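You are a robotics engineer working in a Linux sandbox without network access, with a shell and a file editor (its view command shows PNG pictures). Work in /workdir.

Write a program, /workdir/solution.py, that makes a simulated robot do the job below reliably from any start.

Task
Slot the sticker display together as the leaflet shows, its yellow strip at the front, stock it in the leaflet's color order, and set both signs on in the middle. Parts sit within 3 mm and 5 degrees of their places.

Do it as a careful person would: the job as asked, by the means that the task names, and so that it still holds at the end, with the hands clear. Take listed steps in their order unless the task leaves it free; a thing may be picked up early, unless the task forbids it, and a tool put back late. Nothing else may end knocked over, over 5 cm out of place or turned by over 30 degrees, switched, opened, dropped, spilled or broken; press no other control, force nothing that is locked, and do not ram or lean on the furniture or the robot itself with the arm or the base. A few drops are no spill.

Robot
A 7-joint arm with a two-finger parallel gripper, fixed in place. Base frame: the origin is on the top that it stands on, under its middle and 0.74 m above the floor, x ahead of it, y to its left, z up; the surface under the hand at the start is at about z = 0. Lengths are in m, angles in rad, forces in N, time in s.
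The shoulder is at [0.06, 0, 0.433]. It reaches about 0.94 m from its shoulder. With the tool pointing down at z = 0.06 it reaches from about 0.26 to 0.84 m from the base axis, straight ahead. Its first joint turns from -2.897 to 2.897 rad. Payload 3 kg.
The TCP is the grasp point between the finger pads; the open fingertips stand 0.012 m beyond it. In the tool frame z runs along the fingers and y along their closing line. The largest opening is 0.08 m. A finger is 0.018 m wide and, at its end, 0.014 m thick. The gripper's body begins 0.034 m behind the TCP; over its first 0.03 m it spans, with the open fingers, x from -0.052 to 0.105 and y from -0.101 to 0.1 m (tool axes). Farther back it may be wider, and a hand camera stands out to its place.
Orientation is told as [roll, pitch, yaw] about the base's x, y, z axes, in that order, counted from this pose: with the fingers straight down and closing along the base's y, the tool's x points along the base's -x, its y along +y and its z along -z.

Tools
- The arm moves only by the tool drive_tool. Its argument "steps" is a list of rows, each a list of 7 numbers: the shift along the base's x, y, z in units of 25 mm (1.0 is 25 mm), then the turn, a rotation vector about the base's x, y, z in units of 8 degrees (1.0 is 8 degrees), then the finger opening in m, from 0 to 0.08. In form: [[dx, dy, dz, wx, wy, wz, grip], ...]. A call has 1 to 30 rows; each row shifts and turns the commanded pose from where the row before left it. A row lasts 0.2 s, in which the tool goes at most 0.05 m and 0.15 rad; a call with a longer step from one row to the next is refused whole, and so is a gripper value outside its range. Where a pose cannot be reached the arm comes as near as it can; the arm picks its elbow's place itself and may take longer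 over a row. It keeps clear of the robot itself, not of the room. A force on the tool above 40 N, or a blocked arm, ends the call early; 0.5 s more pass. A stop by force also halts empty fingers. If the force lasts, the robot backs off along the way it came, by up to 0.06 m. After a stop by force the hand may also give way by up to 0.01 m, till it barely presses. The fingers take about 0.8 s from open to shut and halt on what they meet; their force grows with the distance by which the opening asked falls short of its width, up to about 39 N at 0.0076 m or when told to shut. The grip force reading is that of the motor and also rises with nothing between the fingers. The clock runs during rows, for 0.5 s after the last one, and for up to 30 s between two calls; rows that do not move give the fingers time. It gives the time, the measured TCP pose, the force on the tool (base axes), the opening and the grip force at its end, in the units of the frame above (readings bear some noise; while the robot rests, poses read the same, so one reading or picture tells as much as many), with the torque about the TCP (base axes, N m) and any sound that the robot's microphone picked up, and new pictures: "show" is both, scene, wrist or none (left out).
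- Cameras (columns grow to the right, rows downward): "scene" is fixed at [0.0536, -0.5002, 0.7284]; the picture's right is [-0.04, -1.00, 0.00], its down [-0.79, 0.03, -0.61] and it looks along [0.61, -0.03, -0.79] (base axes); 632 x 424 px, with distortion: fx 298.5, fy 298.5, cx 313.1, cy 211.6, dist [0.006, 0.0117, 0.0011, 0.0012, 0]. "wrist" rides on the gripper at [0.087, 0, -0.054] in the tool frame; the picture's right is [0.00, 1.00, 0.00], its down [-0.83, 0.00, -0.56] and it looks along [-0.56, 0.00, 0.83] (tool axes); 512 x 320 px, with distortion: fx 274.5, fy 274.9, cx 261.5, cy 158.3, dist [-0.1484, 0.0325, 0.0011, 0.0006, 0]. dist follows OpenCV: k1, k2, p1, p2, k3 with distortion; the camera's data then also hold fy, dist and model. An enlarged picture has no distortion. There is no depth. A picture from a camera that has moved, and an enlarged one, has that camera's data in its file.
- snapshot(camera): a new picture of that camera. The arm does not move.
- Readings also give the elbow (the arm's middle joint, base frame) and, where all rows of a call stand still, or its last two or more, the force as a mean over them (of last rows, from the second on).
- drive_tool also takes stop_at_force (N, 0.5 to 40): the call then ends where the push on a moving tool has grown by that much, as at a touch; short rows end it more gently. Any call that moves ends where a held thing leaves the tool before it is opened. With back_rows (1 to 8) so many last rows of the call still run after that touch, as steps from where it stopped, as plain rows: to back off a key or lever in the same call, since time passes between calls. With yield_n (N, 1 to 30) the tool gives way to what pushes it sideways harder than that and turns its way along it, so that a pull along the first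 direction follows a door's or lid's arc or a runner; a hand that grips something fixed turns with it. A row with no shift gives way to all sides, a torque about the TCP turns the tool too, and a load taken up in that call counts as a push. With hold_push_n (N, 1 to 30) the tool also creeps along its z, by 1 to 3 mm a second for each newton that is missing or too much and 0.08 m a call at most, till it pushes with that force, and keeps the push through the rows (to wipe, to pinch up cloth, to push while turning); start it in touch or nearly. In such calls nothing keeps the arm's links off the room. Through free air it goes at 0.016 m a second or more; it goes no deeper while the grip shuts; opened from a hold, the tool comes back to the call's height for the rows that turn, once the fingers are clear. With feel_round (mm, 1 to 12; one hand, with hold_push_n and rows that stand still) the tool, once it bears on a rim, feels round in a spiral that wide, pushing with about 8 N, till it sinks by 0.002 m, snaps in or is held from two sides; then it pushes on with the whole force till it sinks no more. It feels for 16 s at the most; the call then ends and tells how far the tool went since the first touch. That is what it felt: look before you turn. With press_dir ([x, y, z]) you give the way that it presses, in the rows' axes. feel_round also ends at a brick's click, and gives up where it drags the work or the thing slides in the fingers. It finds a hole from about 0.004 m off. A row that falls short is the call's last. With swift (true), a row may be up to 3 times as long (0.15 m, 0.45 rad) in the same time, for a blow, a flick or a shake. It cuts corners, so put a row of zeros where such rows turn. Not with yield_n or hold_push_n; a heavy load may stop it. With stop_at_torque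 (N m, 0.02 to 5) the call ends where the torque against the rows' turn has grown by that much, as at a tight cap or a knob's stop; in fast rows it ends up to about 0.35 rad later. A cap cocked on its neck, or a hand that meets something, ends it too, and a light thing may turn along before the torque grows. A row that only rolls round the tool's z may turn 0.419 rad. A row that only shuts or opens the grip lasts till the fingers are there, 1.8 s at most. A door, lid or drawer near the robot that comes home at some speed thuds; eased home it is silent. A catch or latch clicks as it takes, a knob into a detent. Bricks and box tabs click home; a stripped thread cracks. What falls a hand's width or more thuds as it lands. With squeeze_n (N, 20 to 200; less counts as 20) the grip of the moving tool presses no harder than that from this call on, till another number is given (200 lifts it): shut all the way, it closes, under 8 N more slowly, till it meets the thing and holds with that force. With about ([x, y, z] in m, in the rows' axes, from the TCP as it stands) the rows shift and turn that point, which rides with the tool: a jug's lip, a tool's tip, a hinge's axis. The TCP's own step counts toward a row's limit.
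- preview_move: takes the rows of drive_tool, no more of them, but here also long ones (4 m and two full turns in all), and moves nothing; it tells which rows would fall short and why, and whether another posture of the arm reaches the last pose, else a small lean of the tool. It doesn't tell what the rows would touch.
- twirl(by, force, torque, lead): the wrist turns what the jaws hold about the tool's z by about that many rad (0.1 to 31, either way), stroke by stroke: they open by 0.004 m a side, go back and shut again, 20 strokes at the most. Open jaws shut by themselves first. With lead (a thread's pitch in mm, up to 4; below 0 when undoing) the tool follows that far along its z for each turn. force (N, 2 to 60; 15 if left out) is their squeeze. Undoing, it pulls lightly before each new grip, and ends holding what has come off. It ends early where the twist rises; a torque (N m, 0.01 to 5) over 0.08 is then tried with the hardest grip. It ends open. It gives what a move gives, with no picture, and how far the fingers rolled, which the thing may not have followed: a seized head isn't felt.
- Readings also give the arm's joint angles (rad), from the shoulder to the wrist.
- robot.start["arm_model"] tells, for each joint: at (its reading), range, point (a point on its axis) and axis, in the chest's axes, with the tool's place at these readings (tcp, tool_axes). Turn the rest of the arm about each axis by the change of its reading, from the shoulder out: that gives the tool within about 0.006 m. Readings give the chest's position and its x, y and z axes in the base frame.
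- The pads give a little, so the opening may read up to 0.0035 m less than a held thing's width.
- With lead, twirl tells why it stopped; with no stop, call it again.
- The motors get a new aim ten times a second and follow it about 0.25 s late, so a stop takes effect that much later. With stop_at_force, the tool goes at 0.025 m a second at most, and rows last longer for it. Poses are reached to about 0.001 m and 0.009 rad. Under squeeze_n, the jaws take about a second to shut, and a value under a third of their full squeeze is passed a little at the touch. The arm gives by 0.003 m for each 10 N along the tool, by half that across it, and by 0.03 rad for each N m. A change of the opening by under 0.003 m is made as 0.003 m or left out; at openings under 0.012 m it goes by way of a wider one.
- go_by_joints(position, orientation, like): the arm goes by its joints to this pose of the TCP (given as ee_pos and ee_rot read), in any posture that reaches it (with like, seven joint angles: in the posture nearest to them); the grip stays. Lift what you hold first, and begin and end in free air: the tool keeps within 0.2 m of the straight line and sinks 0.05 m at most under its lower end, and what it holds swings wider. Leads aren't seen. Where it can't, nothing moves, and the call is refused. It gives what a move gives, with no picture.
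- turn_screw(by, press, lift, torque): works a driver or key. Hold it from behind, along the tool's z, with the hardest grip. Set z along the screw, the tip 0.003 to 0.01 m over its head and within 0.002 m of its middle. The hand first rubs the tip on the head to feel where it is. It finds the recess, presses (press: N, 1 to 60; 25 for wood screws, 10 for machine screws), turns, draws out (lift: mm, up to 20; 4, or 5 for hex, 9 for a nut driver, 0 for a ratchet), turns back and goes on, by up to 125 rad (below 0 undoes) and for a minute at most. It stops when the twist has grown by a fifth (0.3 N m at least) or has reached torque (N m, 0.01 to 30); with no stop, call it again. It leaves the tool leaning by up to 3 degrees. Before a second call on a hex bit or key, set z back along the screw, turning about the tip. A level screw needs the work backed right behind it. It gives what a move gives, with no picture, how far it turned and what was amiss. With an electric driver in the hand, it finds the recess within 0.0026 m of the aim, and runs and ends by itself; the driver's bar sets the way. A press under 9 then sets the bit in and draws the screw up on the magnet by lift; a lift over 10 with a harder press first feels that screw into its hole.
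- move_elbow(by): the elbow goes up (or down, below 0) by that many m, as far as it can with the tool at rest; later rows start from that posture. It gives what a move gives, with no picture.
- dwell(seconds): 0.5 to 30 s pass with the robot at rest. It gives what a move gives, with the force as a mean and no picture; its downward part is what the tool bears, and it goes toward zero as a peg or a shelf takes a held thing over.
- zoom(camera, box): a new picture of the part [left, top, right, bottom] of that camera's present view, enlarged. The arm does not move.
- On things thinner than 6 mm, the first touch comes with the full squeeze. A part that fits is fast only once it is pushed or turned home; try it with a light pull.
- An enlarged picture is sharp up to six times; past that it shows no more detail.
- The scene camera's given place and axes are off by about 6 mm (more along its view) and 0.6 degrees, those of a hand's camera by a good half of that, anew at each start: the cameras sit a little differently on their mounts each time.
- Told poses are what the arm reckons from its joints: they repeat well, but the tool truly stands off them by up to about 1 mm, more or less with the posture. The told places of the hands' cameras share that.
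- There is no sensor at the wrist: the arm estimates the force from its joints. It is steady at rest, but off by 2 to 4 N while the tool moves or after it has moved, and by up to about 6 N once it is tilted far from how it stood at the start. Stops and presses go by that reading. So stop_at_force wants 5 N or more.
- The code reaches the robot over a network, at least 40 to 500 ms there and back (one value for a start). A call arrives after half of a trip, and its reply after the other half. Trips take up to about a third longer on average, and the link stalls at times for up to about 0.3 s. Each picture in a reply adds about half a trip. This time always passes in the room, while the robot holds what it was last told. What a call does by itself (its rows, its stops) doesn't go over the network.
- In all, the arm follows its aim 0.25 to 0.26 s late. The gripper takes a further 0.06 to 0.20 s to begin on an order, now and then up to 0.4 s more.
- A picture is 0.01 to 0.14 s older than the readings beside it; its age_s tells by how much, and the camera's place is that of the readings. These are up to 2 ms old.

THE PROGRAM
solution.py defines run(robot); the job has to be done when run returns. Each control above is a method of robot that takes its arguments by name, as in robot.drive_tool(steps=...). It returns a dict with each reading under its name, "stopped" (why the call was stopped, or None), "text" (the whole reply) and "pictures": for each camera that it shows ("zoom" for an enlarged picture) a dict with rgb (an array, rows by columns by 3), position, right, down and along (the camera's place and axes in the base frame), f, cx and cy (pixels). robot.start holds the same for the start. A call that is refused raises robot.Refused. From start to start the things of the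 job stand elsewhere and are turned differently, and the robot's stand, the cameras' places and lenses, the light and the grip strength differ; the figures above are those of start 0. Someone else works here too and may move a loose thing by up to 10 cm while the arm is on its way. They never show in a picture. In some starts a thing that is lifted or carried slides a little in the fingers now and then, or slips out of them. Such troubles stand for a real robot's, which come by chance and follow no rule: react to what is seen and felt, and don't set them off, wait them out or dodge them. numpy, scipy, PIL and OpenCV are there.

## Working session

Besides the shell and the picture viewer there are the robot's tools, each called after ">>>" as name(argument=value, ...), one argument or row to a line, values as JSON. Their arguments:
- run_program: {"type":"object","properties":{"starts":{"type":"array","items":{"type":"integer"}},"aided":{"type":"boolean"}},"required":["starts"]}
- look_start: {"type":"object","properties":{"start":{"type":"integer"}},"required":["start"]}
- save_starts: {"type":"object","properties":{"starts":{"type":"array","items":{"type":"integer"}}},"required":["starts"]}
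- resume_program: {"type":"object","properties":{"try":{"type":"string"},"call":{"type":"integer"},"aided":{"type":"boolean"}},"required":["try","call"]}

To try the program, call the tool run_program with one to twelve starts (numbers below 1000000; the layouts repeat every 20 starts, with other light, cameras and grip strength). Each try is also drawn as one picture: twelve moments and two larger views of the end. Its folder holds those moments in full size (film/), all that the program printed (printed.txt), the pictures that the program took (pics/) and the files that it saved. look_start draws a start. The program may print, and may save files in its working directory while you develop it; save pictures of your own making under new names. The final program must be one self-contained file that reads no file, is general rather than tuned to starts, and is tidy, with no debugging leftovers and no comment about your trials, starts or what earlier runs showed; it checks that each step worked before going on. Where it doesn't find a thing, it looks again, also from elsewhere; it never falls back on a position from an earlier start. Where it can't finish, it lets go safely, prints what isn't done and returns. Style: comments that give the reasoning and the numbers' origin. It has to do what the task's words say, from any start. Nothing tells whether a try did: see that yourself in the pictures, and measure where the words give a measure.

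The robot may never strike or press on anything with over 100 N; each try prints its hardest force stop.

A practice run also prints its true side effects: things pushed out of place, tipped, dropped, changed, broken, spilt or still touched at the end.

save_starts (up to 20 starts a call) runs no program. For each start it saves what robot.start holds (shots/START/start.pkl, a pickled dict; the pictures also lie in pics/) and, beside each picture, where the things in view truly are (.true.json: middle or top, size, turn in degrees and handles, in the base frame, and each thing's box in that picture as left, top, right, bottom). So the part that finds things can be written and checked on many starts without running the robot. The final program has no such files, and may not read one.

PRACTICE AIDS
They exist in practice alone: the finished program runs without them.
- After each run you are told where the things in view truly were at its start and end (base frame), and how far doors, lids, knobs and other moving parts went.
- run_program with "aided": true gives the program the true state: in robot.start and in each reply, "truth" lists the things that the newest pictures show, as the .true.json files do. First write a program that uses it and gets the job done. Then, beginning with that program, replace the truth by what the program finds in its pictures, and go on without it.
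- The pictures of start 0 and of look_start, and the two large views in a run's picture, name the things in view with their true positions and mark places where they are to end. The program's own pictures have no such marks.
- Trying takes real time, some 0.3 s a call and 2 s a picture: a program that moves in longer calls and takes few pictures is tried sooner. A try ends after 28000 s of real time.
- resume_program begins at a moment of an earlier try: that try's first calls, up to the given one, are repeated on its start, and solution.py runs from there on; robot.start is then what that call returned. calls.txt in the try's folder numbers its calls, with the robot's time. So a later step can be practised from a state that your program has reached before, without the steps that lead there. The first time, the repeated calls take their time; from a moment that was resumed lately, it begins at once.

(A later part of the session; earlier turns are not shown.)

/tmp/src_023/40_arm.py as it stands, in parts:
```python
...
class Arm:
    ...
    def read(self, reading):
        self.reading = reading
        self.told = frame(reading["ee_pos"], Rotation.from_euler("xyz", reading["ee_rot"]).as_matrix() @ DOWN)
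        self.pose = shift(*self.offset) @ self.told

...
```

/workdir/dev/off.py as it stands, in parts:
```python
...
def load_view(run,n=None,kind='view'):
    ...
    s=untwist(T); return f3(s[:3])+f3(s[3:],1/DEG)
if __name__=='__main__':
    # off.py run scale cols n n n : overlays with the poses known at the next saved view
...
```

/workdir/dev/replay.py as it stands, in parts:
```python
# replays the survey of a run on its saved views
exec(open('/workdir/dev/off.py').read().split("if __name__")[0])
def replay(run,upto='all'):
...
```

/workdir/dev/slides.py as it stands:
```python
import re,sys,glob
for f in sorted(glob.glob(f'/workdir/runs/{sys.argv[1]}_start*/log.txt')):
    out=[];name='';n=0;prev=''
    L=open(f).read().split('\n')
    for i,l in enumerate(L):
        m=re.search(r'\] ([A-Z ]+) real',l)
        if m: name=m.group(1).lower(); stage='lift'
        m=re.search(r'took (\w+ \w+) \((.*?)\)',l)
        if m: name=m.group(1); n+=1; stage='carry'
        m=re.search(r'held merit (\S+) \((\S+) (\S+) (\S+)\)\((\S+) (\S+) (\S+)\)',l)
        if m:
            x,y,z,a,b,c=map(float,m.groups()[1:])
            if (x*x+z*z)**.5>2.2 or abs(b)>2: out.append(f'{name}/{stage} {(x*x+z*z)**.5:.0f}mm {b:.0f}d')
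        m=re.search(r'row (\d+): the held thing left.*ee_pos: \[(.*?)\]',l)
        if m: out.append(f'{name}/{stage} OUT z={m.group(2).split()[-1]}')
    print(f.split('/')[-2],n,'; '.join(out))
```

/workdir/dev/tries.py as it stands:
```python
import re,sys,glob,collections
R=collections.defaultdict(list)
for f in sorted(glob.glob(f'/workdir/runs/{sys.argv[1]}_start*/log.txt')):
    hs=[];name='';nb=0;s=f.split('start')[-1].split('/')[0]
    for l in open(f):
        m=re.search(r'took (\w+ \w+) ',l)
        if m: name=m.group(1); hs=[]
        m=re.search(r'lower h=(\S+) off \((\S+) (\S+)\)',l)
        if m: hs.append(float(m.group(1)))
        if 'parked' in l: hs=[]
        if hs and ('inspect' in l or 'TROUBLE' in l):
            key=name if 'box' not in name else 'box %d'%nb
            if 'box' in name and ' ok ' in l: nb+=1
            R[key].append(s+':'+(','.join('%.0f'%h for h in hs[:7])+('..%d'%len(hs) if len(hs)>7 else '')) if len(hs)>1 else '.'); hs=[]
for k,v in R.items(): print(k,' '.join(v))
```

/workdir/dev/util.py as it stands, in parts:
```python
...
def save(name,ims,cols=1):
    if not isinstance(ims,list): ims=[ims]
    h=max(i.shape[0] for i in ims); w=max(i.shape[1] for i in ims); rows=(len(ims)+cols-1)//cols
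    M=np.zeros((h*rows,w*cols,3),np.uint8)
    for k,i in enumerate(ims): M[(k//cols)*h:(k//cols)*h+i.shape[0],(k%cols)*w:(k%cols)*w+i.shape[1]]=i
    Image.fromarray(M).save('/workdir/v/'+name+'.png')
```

```bash
cd /workdir; ls runs/023_start61 | grep -v "view\|state"; python dev/tries.py 023; python dev/slides.py 023; for s in runs/023_start*; do echo "== $s $(tail -1 $s/log.txt)"; grep -h "TROUBLE\|STUDIED\|BAD\|LOST\|parked\|unwound\|SOUND\|LIMIT\|plan " $s/log.txt | cut -c1-170; done
```

```text
calls.txt
film
film.png
log.txt
pics
printed.txt
solution.py
start.pkl
low step . 63:9,1 . . . . 69:9,0 . . . . .
high step . . . . . . . . . . .
left side 61:5,2 . . . . . 70:6,2 71:6,2 72:6,1 73:6,1 76:6,1
right side . . 65:6,2 . . . . . . . .
front rail . . . . 67:11,1 . . . . . 76:10,10,10,10,-0
middle rail . . . . 67:10,1 . . . 72:10,1 . 76:10,1
rear rail . . . . . . . . 72:10,0 . .
back panel . . 65:22,1 . . . . . . . .
small sign 61:9,9,9,-1 . . . 67:9,-0 . . 71:9,10,9,10,-0 72:9,9,-0 . 76:10,-0
box 0 . . . . . . . . . . .
box 1 . . . . . . . . . . .
box 2 . 63:5,5,6,6,5,5,5..9 . 66:44,43,43,42,42,41,41..8 . . . . . . .
box 3 . . . 66:19,-1 . . . . . . . .
box 4 . . . . . . . . . . .
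box 5 . . . . . . . . . . . .
box 6 . . . 66:21,-1 . . . . . 73:6,6,6,6,6,6,6..9 .
box 7 . . . . . . . . . . .
box 8 . . . . 67:21,-1 . . . .
header sign 61:16,-0 . . . . . . . . . .
023_start61 21 pink box/carry 4mm 0d
023_start63 21 back panel/carry 5mm -3d; small sign/carry 3mm 1d; red box/carry 6mm 0d; teal box/carry OUT z=0.1431
023_start64 2 high step/carry OUT z=0.1591
023_start65 20 green box/carry 7mm 0d
023_start66 21 red box/carry 1mm -8d
023_start67 25 small sign/carry 4mm -1d; yellow box/lift OUT z=0.0872; yellow box/lift 22mm 0d; orange box/lift 15mm 0d; teal box/carry OUT z=0.1027
023_start69 21 
023_start70 25 orange box/carry OUT z=0.1149; red box/lift 7mm -1d; red box/carry 4mm -2d
023_start71 25 red box/lift 4mm 1d
023_start72 21 
023_start73 23 brown box/carry OUT z=0.1105; pink box/carry 6mm -1d; purple box/carry OUT z=0.0564
023_start76 22 
== runs/023_start61 [371  796s] END real 3134
[144  310s]   STUDIED small sign True [1.17, 1.17] own 1.16 at (28 139 -3) up [-0. -0.  1.] 
[156  337s]   parked at (-172 116 -19) up [0. 0. 1.]
[246  538s]   plan teal box cpu 2.3 teal box
[248  544s]   plan teal box cpu 2.3 teal box
[260  571s]   parked at (-192 107 -20) up [0. 0. 1.]
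[262  579s]   unwound [-2.328, 0.257, 2.377, 2.224, -0.195, 1.114, 0.152] [-0.021, -0.182, 0.021, 2.227, 0.003, 1.094, -0.003]
[365  784s]   inspect blue box BAD 2 merit 1.59 2.4 mm 0.1 deg (-1.5 1.3 -1.3)  TRUE-est (0 -2 1) tilt 0/0 yaw -0
== runs/023_start63 [359  742s] END real 3038
[  9   18s]   unwound [0.585, -0.22, -0.552, 2.229, -0.131, 1.108, 0.101] [0.016, -0.187, -0.012, 2.231, -0.003, 1.1, 0.0]
[ 27   76s]   plan low step cpu 2.1 back panel
[ 29   82s]   plan low step cpu 2.1 back panel
[ 39  104s]   parked at (167 17 -18) up [0. 0. 1.]
[153  315s]   unwound [1.021, -0.33, -0.942, 2.22, -0.293, 1.141, 0.23] [0.007, -0.188, -0.003, 2.232, -0.005, 1.1, 0.003]
[159  337s]   STUDIED small sign True [1.42, 1.4] own 1.40 at (24 148 -2) up [-0. -0.  1.] 
[174  367s]   unwound [-1.347, -0.585, 1.18, 2.199, 0.565, 1.244, -0.438] [-0.01, -0.187, 0.012, 2.232, -0.002, 1.098, 0.0]
[253  522s]   LOST teal box
[253  522s] TROUBLE in move : it slipped out of the fingers
[264  549s]   STUDIED teal box True [1.51, 1.51] own 1.51 at (161 -29 14) up [-0. -0.  1.]  TRUE-est (-1 1 1) tilt 0/0 yaw 0
[324  677s]   unwound [-1.389, -0.641, 1.197, 2.194, 0.623, 1.276, -0.482] [-0.007, -0.188, 0.005, 2.234, 0.005, 1.096, -0.003]
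== runs/023_start64 [138  341s] END real 888
[  9   18s]   unwound [0.604, -0.222, -0.569, 2.229, -0.134, 1.105, 0.101] [0.01, -0.185, -0.009, 2.232, -0.002, 1.094, -0.005]
[ 50  114s]   LOST high step
[ 50  114s] TROUBLE in move : it slipped out of the fingers
[ 54  121s]   unwound [0.597, -0.223, -0.565, 2.231, -0.127, 1.105, 0.103] [0.017, -0.188, -0.017, 2.234, 0.002, 1.098, -0.002]
[ 64  147s]   STUDIED high step False [0.83, 0.92] own 0.00 False 
[ 75  189s]   STUDIED high step False [0.87, 0.93] own 0.00 False 
[ 87  221s]   STUDIED high step True [0.85, 1.5] own 0.00 at (-211 179 -5) up [ 0.   -1.    0.01]  TRUE-est (0 -1 -0) tilt 90/89 yaw -0
[ 87  221s]   plan high step cpu 0.1 None
[ 87  221s] TROUBLE in approach : there is no way to grip the high step
[ 92  234s]   unwound [-0.826, -0.265, 0.777, 2.225, 0.209, 1.114, -0.159] [-0.01, -0.188, 0.01, 2.234, 0.009, 1.091, -0.002]
[100  254s]   STUDIED high step True [0.8] own 1.64 at (-210 179 -5) up [ 0.   -1.    0.01]  TRUE-est (-0 -1 0) tilt 90/89 yaw -0
[100  254s]   plan high step cpu 0.1 None
[100  254s] TROUBLE in approach : there is no way to grip the high step
[110  278s]   STUDIED high step True [0.8] own 1.62 at (-211 179 -5) up [ 0.   -1.    0.01]  TRUE-est (-0 -1 -0) tilt 90/89 yaw -0
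[110  278s]   plan high step cpu 0.1 None
[110  278s] TROUBLE in approach : there is no way to grip the high step
[115  290s]   unwound [-0.876, -0.279, 0.822, 2.225, 0.222, 1.121, -0.171] [0.009, -0.187, -0.005, 2.232, -0.005, 1.098, 0.009]
[123  311s]   STUDIED high step True [0.8] own 1.61 at (-211 179 -5) up [ 0.   -1.    0.01]  TRUE-est (-0 -1 -0) tilt 90/89 yaw -0
[123  311s]   plan high step cpu 0.1 None
[123  311s] TROUBLE in approach : there is no way to grip the high step
[133  336s]   STUDIED high step True [0.83] own 1.68 at (-211 179 -5) up [-0.   -1.    0.01]  TRUE-est (0 -1 -0) tilt 90/89 yaw -0
[133  336s]   plan high step cpu 0.1 None
[133  336s] TROUBLE in approach : there is no way to grip the high step
== runs/023_start65 [350  705s] END real 2748
[ 23   64s]   unwound [1.972, 0.403, -2.077, 2.211, 0.386, 1.164, -0.3] [0.045, -0.18, -0.044, 2.222, -0.005, 1.103, 0.002]
[ 25   70s]   plan low step cpu 2.5 back panel
[ 27   77s]   plan low step cpu 2.5 back panel
[ 37   99s]   parked at (177 -3 -17) up [0. 0. 1.]
[ 87  196s]   STUDIED right side True [1.66] own 1.67 at (-110 137 33) up [0. 0. 1.]  TRUE-est (1 -1 1) tilt 0/0 yaw -0
[103  228s]   unwound [-1.086, -0.356, 0.997, 2.215, 0.328, 1.147, -0.251] [-0.003, -0.183, 0.002, 2.227, -0.003, 1.098, 0.005]
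[139  302s]   STUDIED rear rail True [1.82] own 1.83 at (-250 -10 -7) up [ 0. -0.  1.]  TRUE-est (0 -1 1) tilt 0/0 yaw -0
[176  386s]   STUDIED small sign True [1.24, 1.29] own 1.30 at (121 132 -1) up [-0. -0.  1.] 
[301  611s]   STUDIED pink box True [1.74] own 1.74 at (333 -62 14) up [0. 0. 1.]  TRUE-est (1 -1 0) tilt 0/0 yaw -1
== runs/023_start66 [354  866s] END real 3388
[ 66  168s]   parked at (188 48 -18) up [0. 0. 1.]
[152  361s]   unwound [1.073, -0.358, -0.988, 2.222, -0.325, 1.145, 0.248] [-0.002, -0.188, 0.0, 2.234, 0.005, 1.098, -0.012]
[157  382s]   STUDIED small sign True [1.23, 1.23] own 1.24 at (103 132 -2) up [-0.  0.  1.] 
[170  419s]   parked at (288 79 -18) up [0. 0. 1.]
== runs/023_start67 [464 1007s] END real 3577
[ 10   24s]   unwound [0.627, -0.229, -0.593, 2.232, -0.143, 1.107, 0.112] [-0.002, -0.188, 0.0, 2.234, 0.0, 1.096, -0.002]
[ 77  190s]   STUDIED right side True [1.65] own 1.62 at (-110 137 33) up [-0. -0.  1.]  TRUE-est (-1 1 1) tilt 0/0 yaw 0
[ 93  223s]   unwound [-1.091, -0.367, 1.002, 2.218, 0.34, 1.152, -0.264] [0.003, -0.188, -0.003, 2.231, 0.002, 1.101, 0.0]
[158  343s]   STUDIED small sign True [1.37, 1.38] own 1.38 at (25 154 -2) up [-0. -0.  1.] 
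[171  376s]   parked at (-182 107 -18) up [0. 0. 1.]
[196  420s]   LOST yellow box
[196  420s] TROUBLE in lower : it slipped out of the fingers
[207  450s]   STUDIED yellow box True [1.5, 1.51] own 1.48 at (232 -44 14) up [ 0. -0.  1.]  TRUE-est (-0 0 1) tilt 0/0 yaw 0
[229  499s]   STUDIED orange box True [1.7] own 1.70 at (435 27 -4) up [-1. -0. -0.]  TRUE-est (-1 -0 0) tilt 90/90 yaw -22
[229  499s]   plan orange box cpu 12.8 orange box
[233  529s]   plan orange box cpu 13.2 orange box
[245  569s]   parked at (-134 -104 5) up [-1.  0.  0.]
[245  569s]   plan orange box cpu 4.9 orange box
[247  576s]   plan orange box cpu 4.8 orange box
[259  605s]   parked at (-151 -42 5) up [-1.  0.  0.]
[259  605s]   plan orange box cpu 3.6 orange box
[261  611s]   plan orange box cpu 4.6 orange box
[270  630s]   parked at (-150 -41 5) up [-1.  0.  0.]
[270  630s] TROUBLE in take : it slid in the fingers
[272  632s]   plan orange box cpu 4.5 orange box
[274  638s]   plan orange box cpu 4.4 orange box
[286  665s]   parked at (-142 -83 -18) up [0. 0. 1.]
[330  741s]   plan teal box cpu 2.2 teal box
[332  747s]   plan teal box cpu 2.1 teal box
[339  758s]   LOST teal box
[339  758s] TROUBLE in move : it slipped out of the fingers
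[352  792s]   STUDIED teal box True [1.56, 1.56] own 1.53 at (367 -129 14) up [ 0. -0.  1.]  TRUE-est (-1 0 0) tilt 0/0 yaw -0
[352  792s]   plan teal box cpu 3.3 teal box
[356  810s]   plan teal box cpu 2.1 teal box
[367  830s]   parked at (177 27 -18) up [0. 0. 1.]
== runs/023_start69 [386  891s] END real 3179
[ 22   52s]   unwound [1.768, 0.62, -1.951, 2.197, 0.604, 1.262, -0.461] [-0.005, -0.188, 0.003, 2.236, 0.007, 1.091, 0.0]
[ 31   92s] TROUBLE in close_in : it is not where it was seen
[ 33   97s]   plan low step cpu 2.3 high step
[ 35  100s]   plan low step cpu 2.4 high step
[ 46  125s]   parked at (168 28 -18) up [0. 0. 1.]
[ 97  220s]   unwound [0.892, -0.279, -0.833, 2.222, -0.232, 1.122, 0.183] [0.01, -0.183, -0.007, 2.227, -0.005, 1.098, 0.003]
[102  237s]   STUDIED right side True [1.58, 1.58] own 1.58 at (-109 136 33) up [-0. -0.  1.]  TRUE-est (-0 -0 -1) tilt 0/0 yaw 0
[121  287s]   unwound [-2.08, 0.346, 2.161, 2.222, -0.319, 1.138, 0.248] [-0.003, -0.182, 0.003, 2.229, -0.003, 1.1, 0.002]
[141  336s]   STUDIED middle rail True [1.37, 1.27] own 1.56 at (-248 -120 -8) up [-0.  0.  1.]  TRUE-est (-0 -1 -0) tilt 0/0 yaw 0
[162  397s]   STUDIED rear rail True [1.58, 1.58] own 1.59 at (-249 -10 -7) up [-0. -0.  1.]  TRUE-est (-0 -0 -1) tilt 0/0 yaw 0
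[196  478s]   STUDIED small sign True [1.32, 1.31] own 1.28 at (46 123 -3) up [-0. -0.  1.] 
[209  517s]   parked at (-181 107 -18) up [0. 0. 1.]
[244  597s]   STUDIED orange box True [1.55, 1.56] own 1.56 at (265 191 14) up [ 0. -0.  1.]  TRUE-est (0 -0 -2) tilt 0/0 yaw 1
[377  874s]   inspect brown box BAD 2 merit 1.01 0.7 mm 0.1 deg (-0.6 0.3 -0.2) 
[380  881s]   inspect purple box BAD 2 merit 1.07 0.8 mm 0.2 deg (-0.3 0.6 0.1)  TRUE-est (-0 -0 -1) tilt 0/0 yaw 0
== runs/023_start70 [408  879s] END real 3184
[ 10   22s]   unwound [0.457, -0.204, -0.435, 2.227, -0.096, 1.105, 0.073] [0.002, -0.185, -0.002, 2.229, 0.002, 1.1, -0.003]
[143  297s]   unwound [0.995, -0.312, -0.923, 2.218, -0.272, 1.131, 0.216] [0.016, -0.183, -0.012, 2.227, -0.005, 1.096, 0.007]
[148  317s]   STUDIED small sign True [1.44, 1.39] own 1.45 at (80 140 2) up [-0. -0.  1.] 
[161  346s]   parked at (241 82 -18) up [0. 0. 1.]
[197  410s]   LOST orange box
[197  410s] TROUBLE in move : it slipped out of the fingers
[208  439s]   STUDIED orange box True [1.48, 1.47] own 1.48 at (209 -5 14) up [ 0. -0.  1.]  TRUE-est (1 1 1) tilt 0/0 yaw 1
[257  547s]   STUDIED teal box True [1.53, 1.58] own 1.60 at (433 24 -18) up [-0.  1. -0.]  TRUE-est (1 0 1) tilt 90/90 yaw 0
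[257  547s]   plan teal box cpu 5.4 teal box
[260  563s]   plan teal box cpu 5.2 teal box
[272  593s]   parked at (-157 131 -10) up [0. 1. 0.]
[272  593s]   plan teal box cpu 3.7 teal box
[274  601s]   plan teal box cpu 3.8 teal box
[286  629s]   parked at (-178 123 -18) up [0. 0. 1.]
[301  661s]   plan green box cpu 3.1 green box
[303  669s]   plan green box cpu 3.1 green box
[314  690s]   parked at (191 42 -18) up [0. 0. 1.]
[358  783s]   parked at (181 32 -17) up [0. 0. 1.]
== runs/023_start71 [404  849s] END real 3107
[ 22   48s]   unwound [1.777, 0.611, -1.958, 2.199, 0.595, 1.258, -0.466] [0.009, -0.192, -0.01, 2.238, 0.003, 1.091, -0.007]
[145  288s]   STUDIED small sign True [1.46, 1.48] own 1.47 at (80 141 1) up [ 0. -0.  1.] 
[158  321s]   parked at (-187 112 -18) up [0. 0. 1.]
[215  432s]   STUDIED red box True [1.65] own 1.64 at (424 126 -19) up [ 0.  1. -0.]  TRUE-est (-1 1 0) tilt 90/90 yaw -0
[215  432s]   plan red box cpu 14.0 purple box
[218  455s]   plan red box cpu 14.1 purple box
[229  487s]   parked at (214 74 -18) up [0. 0. 1.]
[229  487s]   plan red box cpu 12.2 red box
[231  501s]   plan red box cpu 11.5 red box
[243  537s]   parked at (-337 129 -10) up [0. 1. 0.]
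[243  537s]   plan red box cpu 5.1 red box
[245  544s]   plan red box cpu 5.2 red box
[256  570s]   parked at (-264 144 -10) up [0. 1. 0.]
[256  570s]   plan red box cpu 2.2 red box
[258  576s]   plan red box cpu 2.0 red box
[269  599s]   parked at (-286 121 -18) up [0. 0. 1.]
[271  607s]   unwound [-2.32, 0.264, 2.372, 2.225, -0.202, 1.117, 0.162] [-0.01, -0.187, 0.012, 2.232, 0.005, 1.096, 0.003]
[313  682s]   plan green box cpu 3.2 green box
[315  690s]   plan green box cpu 3.2 green box
[326  710s]   parked at (154 154 -19) up [0. 0. 1.]
== runs/023_start72 [352  800s] END real 3146
[150  349s]   STUDIED small sign True [1.4, 1.41] own 1.39 at (145 159 -3) up [-0. -0.  1.] 
[153  368s] TROUBLE in move : the arm fell 4 mm and 0 degrees short (None)
[167  396s]   parked at (-182 107 -19) up [0. 0. 1.]
[215  504s]   plan red box cpu 2.6 red box
[217  510s]   plan red box cpu 2.5 red box
[228  536s]   parked at (198 76 -19) up [0. 0. 1.]
[257  596s]   inspect blue box BAD 1 merit 1.72 3.2 mm 3.1 deg (0.3 3.9 -2.3)  TRUE-est (1 0 2) tilt 0/3 yaw -0
== runs/023_start73 [404  925s] END real 3314
[ 10   24s]   unwound [0.592, -0.225, -0.56, 2.232, -0.136, 1.1, 0.106] [0.016, -0.19, -0.017, 2.234, -0.003, 1.091, 0.0]
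[ 72  180s]   unwound [1.89, 0.473, -2.018, 2.204, 0.459, 1.199, -0.354] [0.021, -0.183, -0.019, 2.227, 0.002, 1.101, -0.002]
[146  326s]   unwound [0.99, -0.314, -0.92, 2.22, -0.274, 1.133, 0.218] [0.0, -0.187, 0.0, 2.231, 0.005, 1.096, -0.002]
[151  347s]   STUDIED small sign True [1.27, 1.26] own 1.28 at (100 122 -2) up [0. 0. 1.] 
[251  555s]   inspect green box BAD 1 merit 1.78 3.5 mm 1.5 deg (1.9 -1.5 -3.0)  TRUE-est (-2 1 3) tilt 0/2 yaw -0
[262  575s]   LOST brown box
[262  575s] TROUBLE in move : it slipped out of the fingers
[273  603s]   STUDIED brown box True [1.46, 1.43] own 1.41 at (241 -61 14) up [0. 0. 1.] 
[322  719s]   STUDIED purple box True [1.4, 1.3] own 1.40 at (422 50 -18) up [-0.  1.  0.]  TRUE-est (0 1 0) tilt 90/90 yaw -0
[322  719s]   plan purple box cpu 2.8 purple box
[325  732s]   plan purple box cpu 2.8 purple box
[332  748s]   LOST purple box
[332  748s] TROUBLE in move : it slipped out of the fingers
[343  780s]   STUDIED purple box True [1.37, 1.4] own 1.37 at (282 -28 -10) up [-0.  1. -0.]  TRUE-est (0 1 0) tilt 90/90 yaw 1
[343  780s]   plan purple box cpu 3.3 purple box
[346  796s]   plan purple box cpu 3.9 purple box
[357  824s]   parked at (189 89 -10) up [0. 1. 0.]
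[357  824s]   plan purple box cpu 2.5 purple box
[370  854s]   parked at (218 -12 -19) up [0. 0. 1.]
== runs/023_start76 [361  756s] END real 2873
[ 24   67s]   plan low step cpu 2.8 high step
[ 26   74s]   plan low step cpu 2.7 high step
[ 37  100s]   parked at (202 32 -18) up [0. 0. 1.]
[144  302s]   inspect rear rail BAD 1 merit 1.92 3.9 mm 1.6 deg (-3.1 -0.3 2.3)  TRUE-est (4 1 -3) tilt 0/2 yaw 0
[159  328s]   inspect back panel BAD 1 merit 1.93 3.0 mm 2.6 deg (-2.0 -1.7 1.6)  TRUE-est (3 3 -2) tilt 0/3 yaw 0
[168  356s]   STUDIED small sign True [1.4, 1.42] own 1.42 at (131 140 -2) up [-0. -0.  1.] 
[168  356s]   plan small sign cpu 2.6 green box
[170  364s]   plan small sign cpu 2.6 green box
[181  384s]   parked at (262 32 -18) up [0. 0. 1.]
[193  409s]   parked at (-178 112 -18) up [0. 0. 1.]
[313  664s]   unwound [2.026, 0.393, -2.122, 2.227, 0.367, 1.152, -0.284] [0.019, -0.195, -0.019, 2.243, -0.002, 1.091, 0.005]
```

```bash
cd /workdir && ls runs/023_start61/film runs/023_start61/pics | head -40; python -c "
from PIL import Image
print(Image.open('runs/023_start61/film.png').size)"; grep -h -A14 "RED BOX" runs/023_start63/log.txt | head -40 | cut -c1-150;  grep -h -B6 -A14 "h=44\|h=43" runs/023_start66/log.txt | head -30 | cut -c1-150; grep -h -B5 -A10 "h=5.[5-9]\|h=6" runs/023_start73/log.txt | tail -22 | cut -c1-150
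```

```text
runs/023_start61/film:
00_0s.png
01_27s.png
02_77s.png
03_101s.png
04_130s.png
05_188s.png
06_237s.png
07_333s.png
08_430s.png
09_534s.png
10_742s.png
11_796s.png

runs/023_start61/pics:
000_scene.json
000_scene.png
000_wrist.json
000_wrist.png
001_zoom.json
001_zoom.png
003_zoom.json
003_zoom.png
006_zoom.json
006_zoom.png
008_zoom.json
008_zoom.png
011_zoom.json
011_zoom.png
014_zoom.json
014_zoom.png
017_zoom.json
017_zoom.png
019_zoom.json
019_zoom.png
022_zoom.json
022_zoom.png
025_zoom.json
025_zoom.png
028_zoom.json
(1280, 1000)
[203  424s] RED BOX real 1694 cpu 46 j3 -0.0
[207  433s]   last look 1.90 (0.2 0.3 0.0)(0.0 -0.0 0.3)  TRUE-est (-1 1 1) tilt 0/0 yaw -0
[211  438s]   held merit 1.90 (0.5 0.1 -0.5)(-0.1 0.3 0.1) gap 16.5  TRUE-est (-1 -1 2) tilt 1/0 yaw -0
[211  438s]   took red box (0 0 63) w 17 open 35 gap 16.5 lean 0 roll 0 price 3.76 r 0.70  TRUE-est (-1 1 1) tilt 0/0 yaw -0
[213  443s]   held merit 1.85 (0.5 -0.0 -0.1)(-0.1 -0.3 0.0) gap 16.5  TRUE-est (-2 1 1) tilt 1/0 yaw -0
[214  450s]   lower h=5.4 off (-0.0 0.5) F (-2 1 1)  
[215  452s]   lower h=5.4 off (-0.1 0.3) F (-2 1 -0)  
[216  453s]   lower h=5.6 off (0.8 0.8) F (-2 0 0)  
[217  455s]   lower h=5.5 off (-1.0 0.1) F (-2 0 -0)  
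[218  457s]   lower h=5.2 off (0.1 0.7) F (-1 -1 -1)  
[219  458s]   lower h=5.2 off (-0.2 -0.2) F (-2 1 -0)  
[220  460s]   lower h=5.1 off (2.2 0.8) F (-2 -0 -1)  
[221  462s]   lower h=5.2 off (-1.7 0.6) F (-1 -0 0)  
[223  464s]   held merit 1.85 (0.8 -0.1 -6.3)(0.1 0.3 -0.0) gap 16.2  TRUE-est (-2 0 2) tilt 1/0 yaw -0
[224  472s]   lower h=-1.5 off (0.4 0.2) F (-2 1 0)  
[215  532s]   inspect orange box ok 1 merit 1.57 0.7 mm 0.5 deg (-0.5 -0.1 -0.4)  TRUE-est (-1 1 -0) tilt 0/0 yaw 1
[215  532s] RED BOX real 2030 cpu 46 j3 -0.1
[219  540s]   last look 1.85 (-0.3 -0.1 0.0)(0.0 -0.0 -0.1)  TRUE-est (-1 -0 1) tilt 0/0 yaw -0
[223  547s]   held merit 1.71 (0.7 0.0 -0.3)(-0.1 0.3 0.0) gap 16.3  TRUE-est (-1 0 1) tilt 0/0 yaw -0
[223  547s]   took red box (0 0 63) w 17 open 35 gap 16.3 lean 0 roll 0 price 3.72 r 0.80  TRUE-est (-1 -0 1) tilt 0/0 yaw -0
[225  554s]   held merit 1.85 (0.6 -0.0 -0.1)(-0.1 -0.3 0.0) gap 16.3  TRUE-est (-2 -0 1) tilt 1/1 yaw -0
[226  559s]   lower h=43.5 off (-1.1 -1.9) F (-2 1 -0)  
[227  561s]   lower h=43.1 off (0.7 -1.9) F (-2 -1 -1)  
[228  564s]   lower h=42.9 off (-1.4 -1.6) F (-2 -2 -2)  
[229  566s]   lower h=42.1 off (-0.3 -0.7) F (-2 -1 -2)  
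[230  568s]   lower h=41.6 off (-0.7 -2.6) F (-1 -1 -0)  
[231  571s]   lower h=41.0 off (1.7 -1.7) F (-0 -0 -1)  
[232  573s]   lower h=41.0 off (-2.4 -2.0) F (-0 -1 1)  
[234  575s]   held merit 1.54 (0.2 -0.2 1.4)(0.2 -8.2 -0.1) gap 16.3  TRUE-est (-2 1 2) tilt 9/8 yaw 0
[236  585s]   lower h=-0.8 off (0.0 -0.2) F (1 -1 1)  
[239  589s]   display True share 0.77 (0.3 0.1 -0.2)(-0.0 -0.0 0.1)
[241  593s]   inspect red box ok 2 merit 1.67 1.0 mm 0.4 deg (-0.7 0.9 -0.2)  TRUE-est (-1 0 -0) tilt 0/0 yaw 1
[241  593s] BLUE BOX real 2331 cpu 50 j3 0.1
[245  602s]   last look 1.50 (-0.0 -0.1 0.0)(0.0 0.0 0.1)  TRUE-est (-1 0 1) tilt 0/0 yaw 1
[249  609s]   held merit 1.61 (0.8 -0.0 -0.4)(0.0 -0.0 0.0) gap 45.1  TRUE-est (-1 -1 1) tilt 0/0 yaw 1
[249  609s]   took blue box (0 0 60) w 46 open 62 gap 45.1 lean 0 roll 0 price 3.45 r 0.75  TRUE-est (-1 0 1) tilt 0/0 yaw 1
[251  614s]   held merit 1.72 (0.5 -0.0 -0.2)(-0.0 -0.2 0.0) gap 45.1  TRUE-est (-1 -1 1) tilt 0/1 yaw 0
[289  639s] PINK BOX real 2334 cpu 61 j3 0.2
[293  647s]   last look 1.88 (-0.3 0.1 0.0)(0.0 0.0 0.3)  TRUE-est (0 -0 0) tilt 0/0 yaw 0
[297  653s]   held merit 1.90 (0.1 0.1 -0.2)(-0.1 -0.1 0.0) gap 16.3  TRUE-est (-0 -0 1) tilt 0/0 yaw 0
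[297  653s]   took pink box (0 0 60) w 17 open 35 gap 16.3 lean 0 roll 0 price 3.44 r 0.75  TRUE-est (0 -0 0) tilt 0/0 yaw 0
[299  658s]   held merit 1.81 (0.2 0.0 -0.1)(-0.1 -0.0 0.0) gap 16.3  TRUE-est (-0 1 1) tilt 0/0 yaw 0
[300  665s]   lower h=5.9 off (0.8 0.1) F (-1 -1 2)  
[301  667s]   lower h=5.7 off (0.3 0.2) F (0 -0 1)  
[302  668s]   lower h=5.9 off (-0.7 -0.0) F (0 0 1)  
[303  670s]   lower h=5.6 off (1.5 -0.1) F (0 -1 -0)  
[304  672s]   lower h=5.5 off (0.5 0.7) F (-1 0 -0)  
[305  674s]   lower h=5.6 off (0.4 -1.3) F (0 -1 0)  
[306  676s]   lower h=5.5 off (-1.9 -0.0) F (-1 -0 1)  
[307  677s]   lower h=5.4 off (2.4 0.3) F (-1 -1 1)  
[309  680s]   held merit 1.78 (0.1 0.1 -6.1)(0.3 -0.7 -0.1) gap 16.1  TRUE-est (-1 1 1) tilt 0/0 yaw 0
[310  688s]   lower h=-0.6 off (0.1 0.5) F (1 1 2)  
[315  696s]   inspect pink box ok 2 merit 1.56 0.9 mm 0.3 deg (-0.2 1.0 -0.2)  TRUE-est (-0 1 0) tilt 0/0 yaw 0
[315  696s] PURPLE BOX real 2606 cpu 64 j3 0.4
[322  719s]   STUDIED purple box True [1.4, 1.3] own 1.40 at (422 50 -18) up [-0.  1.  0.]  TRUE-est (0 1 0) tilt 90/90 yaw -0
[322  719s]   plan purple box cpu 2.8 purple box
[325  732s]   plan purple box cpu 2.8 purple box
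[327  738s]   last look 1.56 (0.1 0.0 -0.6)(0.0 -0.4 -0.0)  TRUE-est (1 1 0) tilt 90/90 yaw 0
[331  744s]   held merit 1.65 (1.8 -0.1 -0.9)(-0.0 0.2 -0.0) gap 44.9  TRUE-est (-2 1 1) tilt 90/90 yaw 0
```

View /workdir/runs/023_start66/film.png

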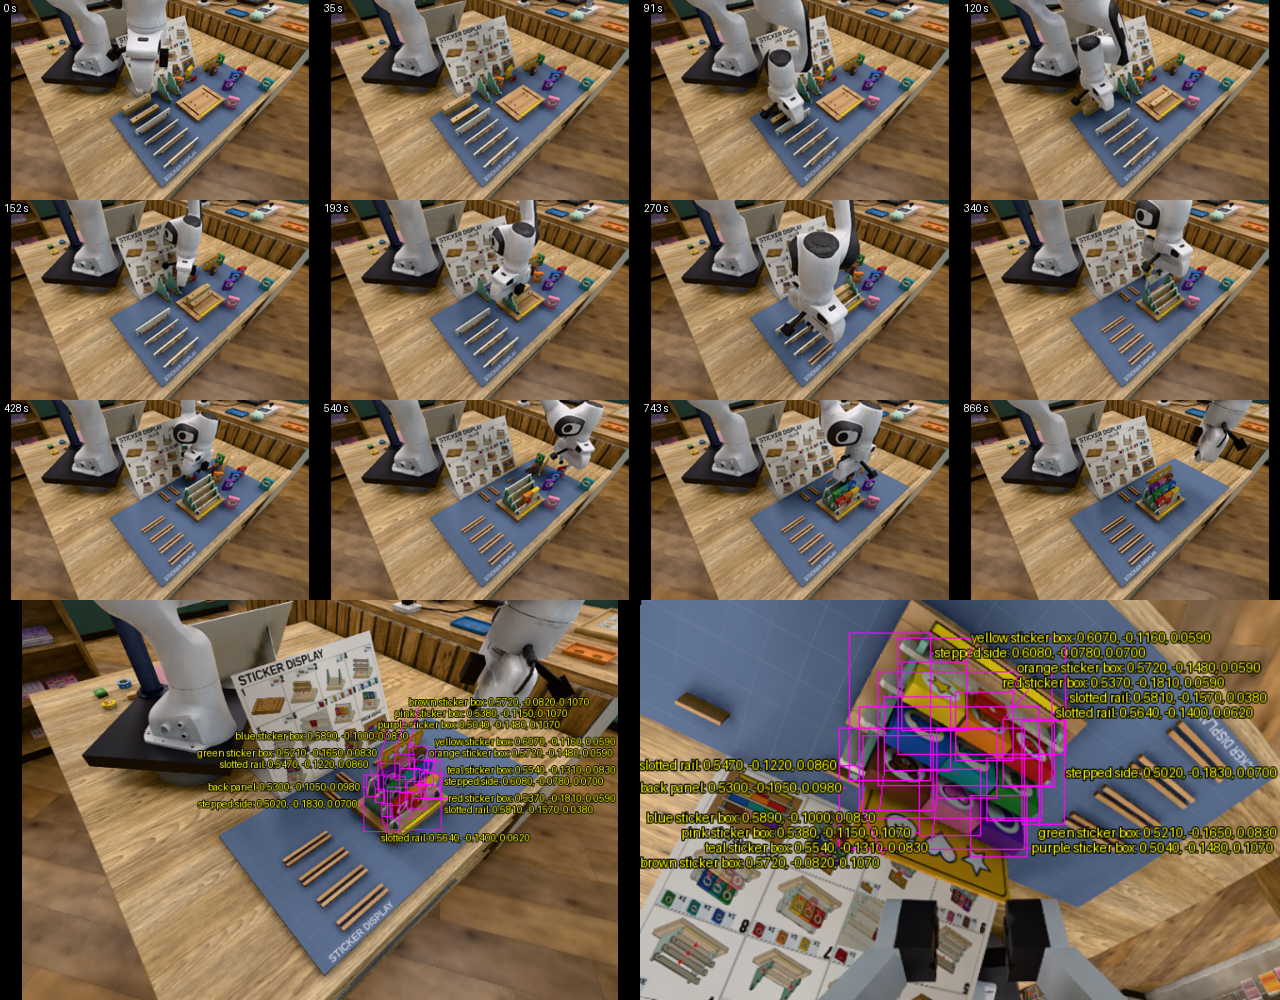

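```bash
cd /workdir && ls runs/023_start64/view*.pkl | tr '\n' ' ' | sed 's#runs/023_start64/view##g; s/.pkl//g'; cat > /tmp/a.py <<'EOF'
exec(open('/workdir/dev/off.py').read().split("if __name__")[0])
ims=[]
fs=sorted(int(f[-7:-4]) for f in glob.glob('/workdir/runs/023_start64/view*.pkl'))
for n in [n for n in fs if 78<n<=100][:6]:
    job,v=load_view('023_start64',n); im=np.ascontiguousarray(v.rgb.astype(np.uint8)[::-1,::-1]); im=cv2.resize(im,(448,280)); cv2.putText(im,str(n),(4,14),0,0.5,(255,0,255),1); ims.append(im)
save('a',ims,3)
EOF
python /tmp/a.py
```

```text
(no output)
```

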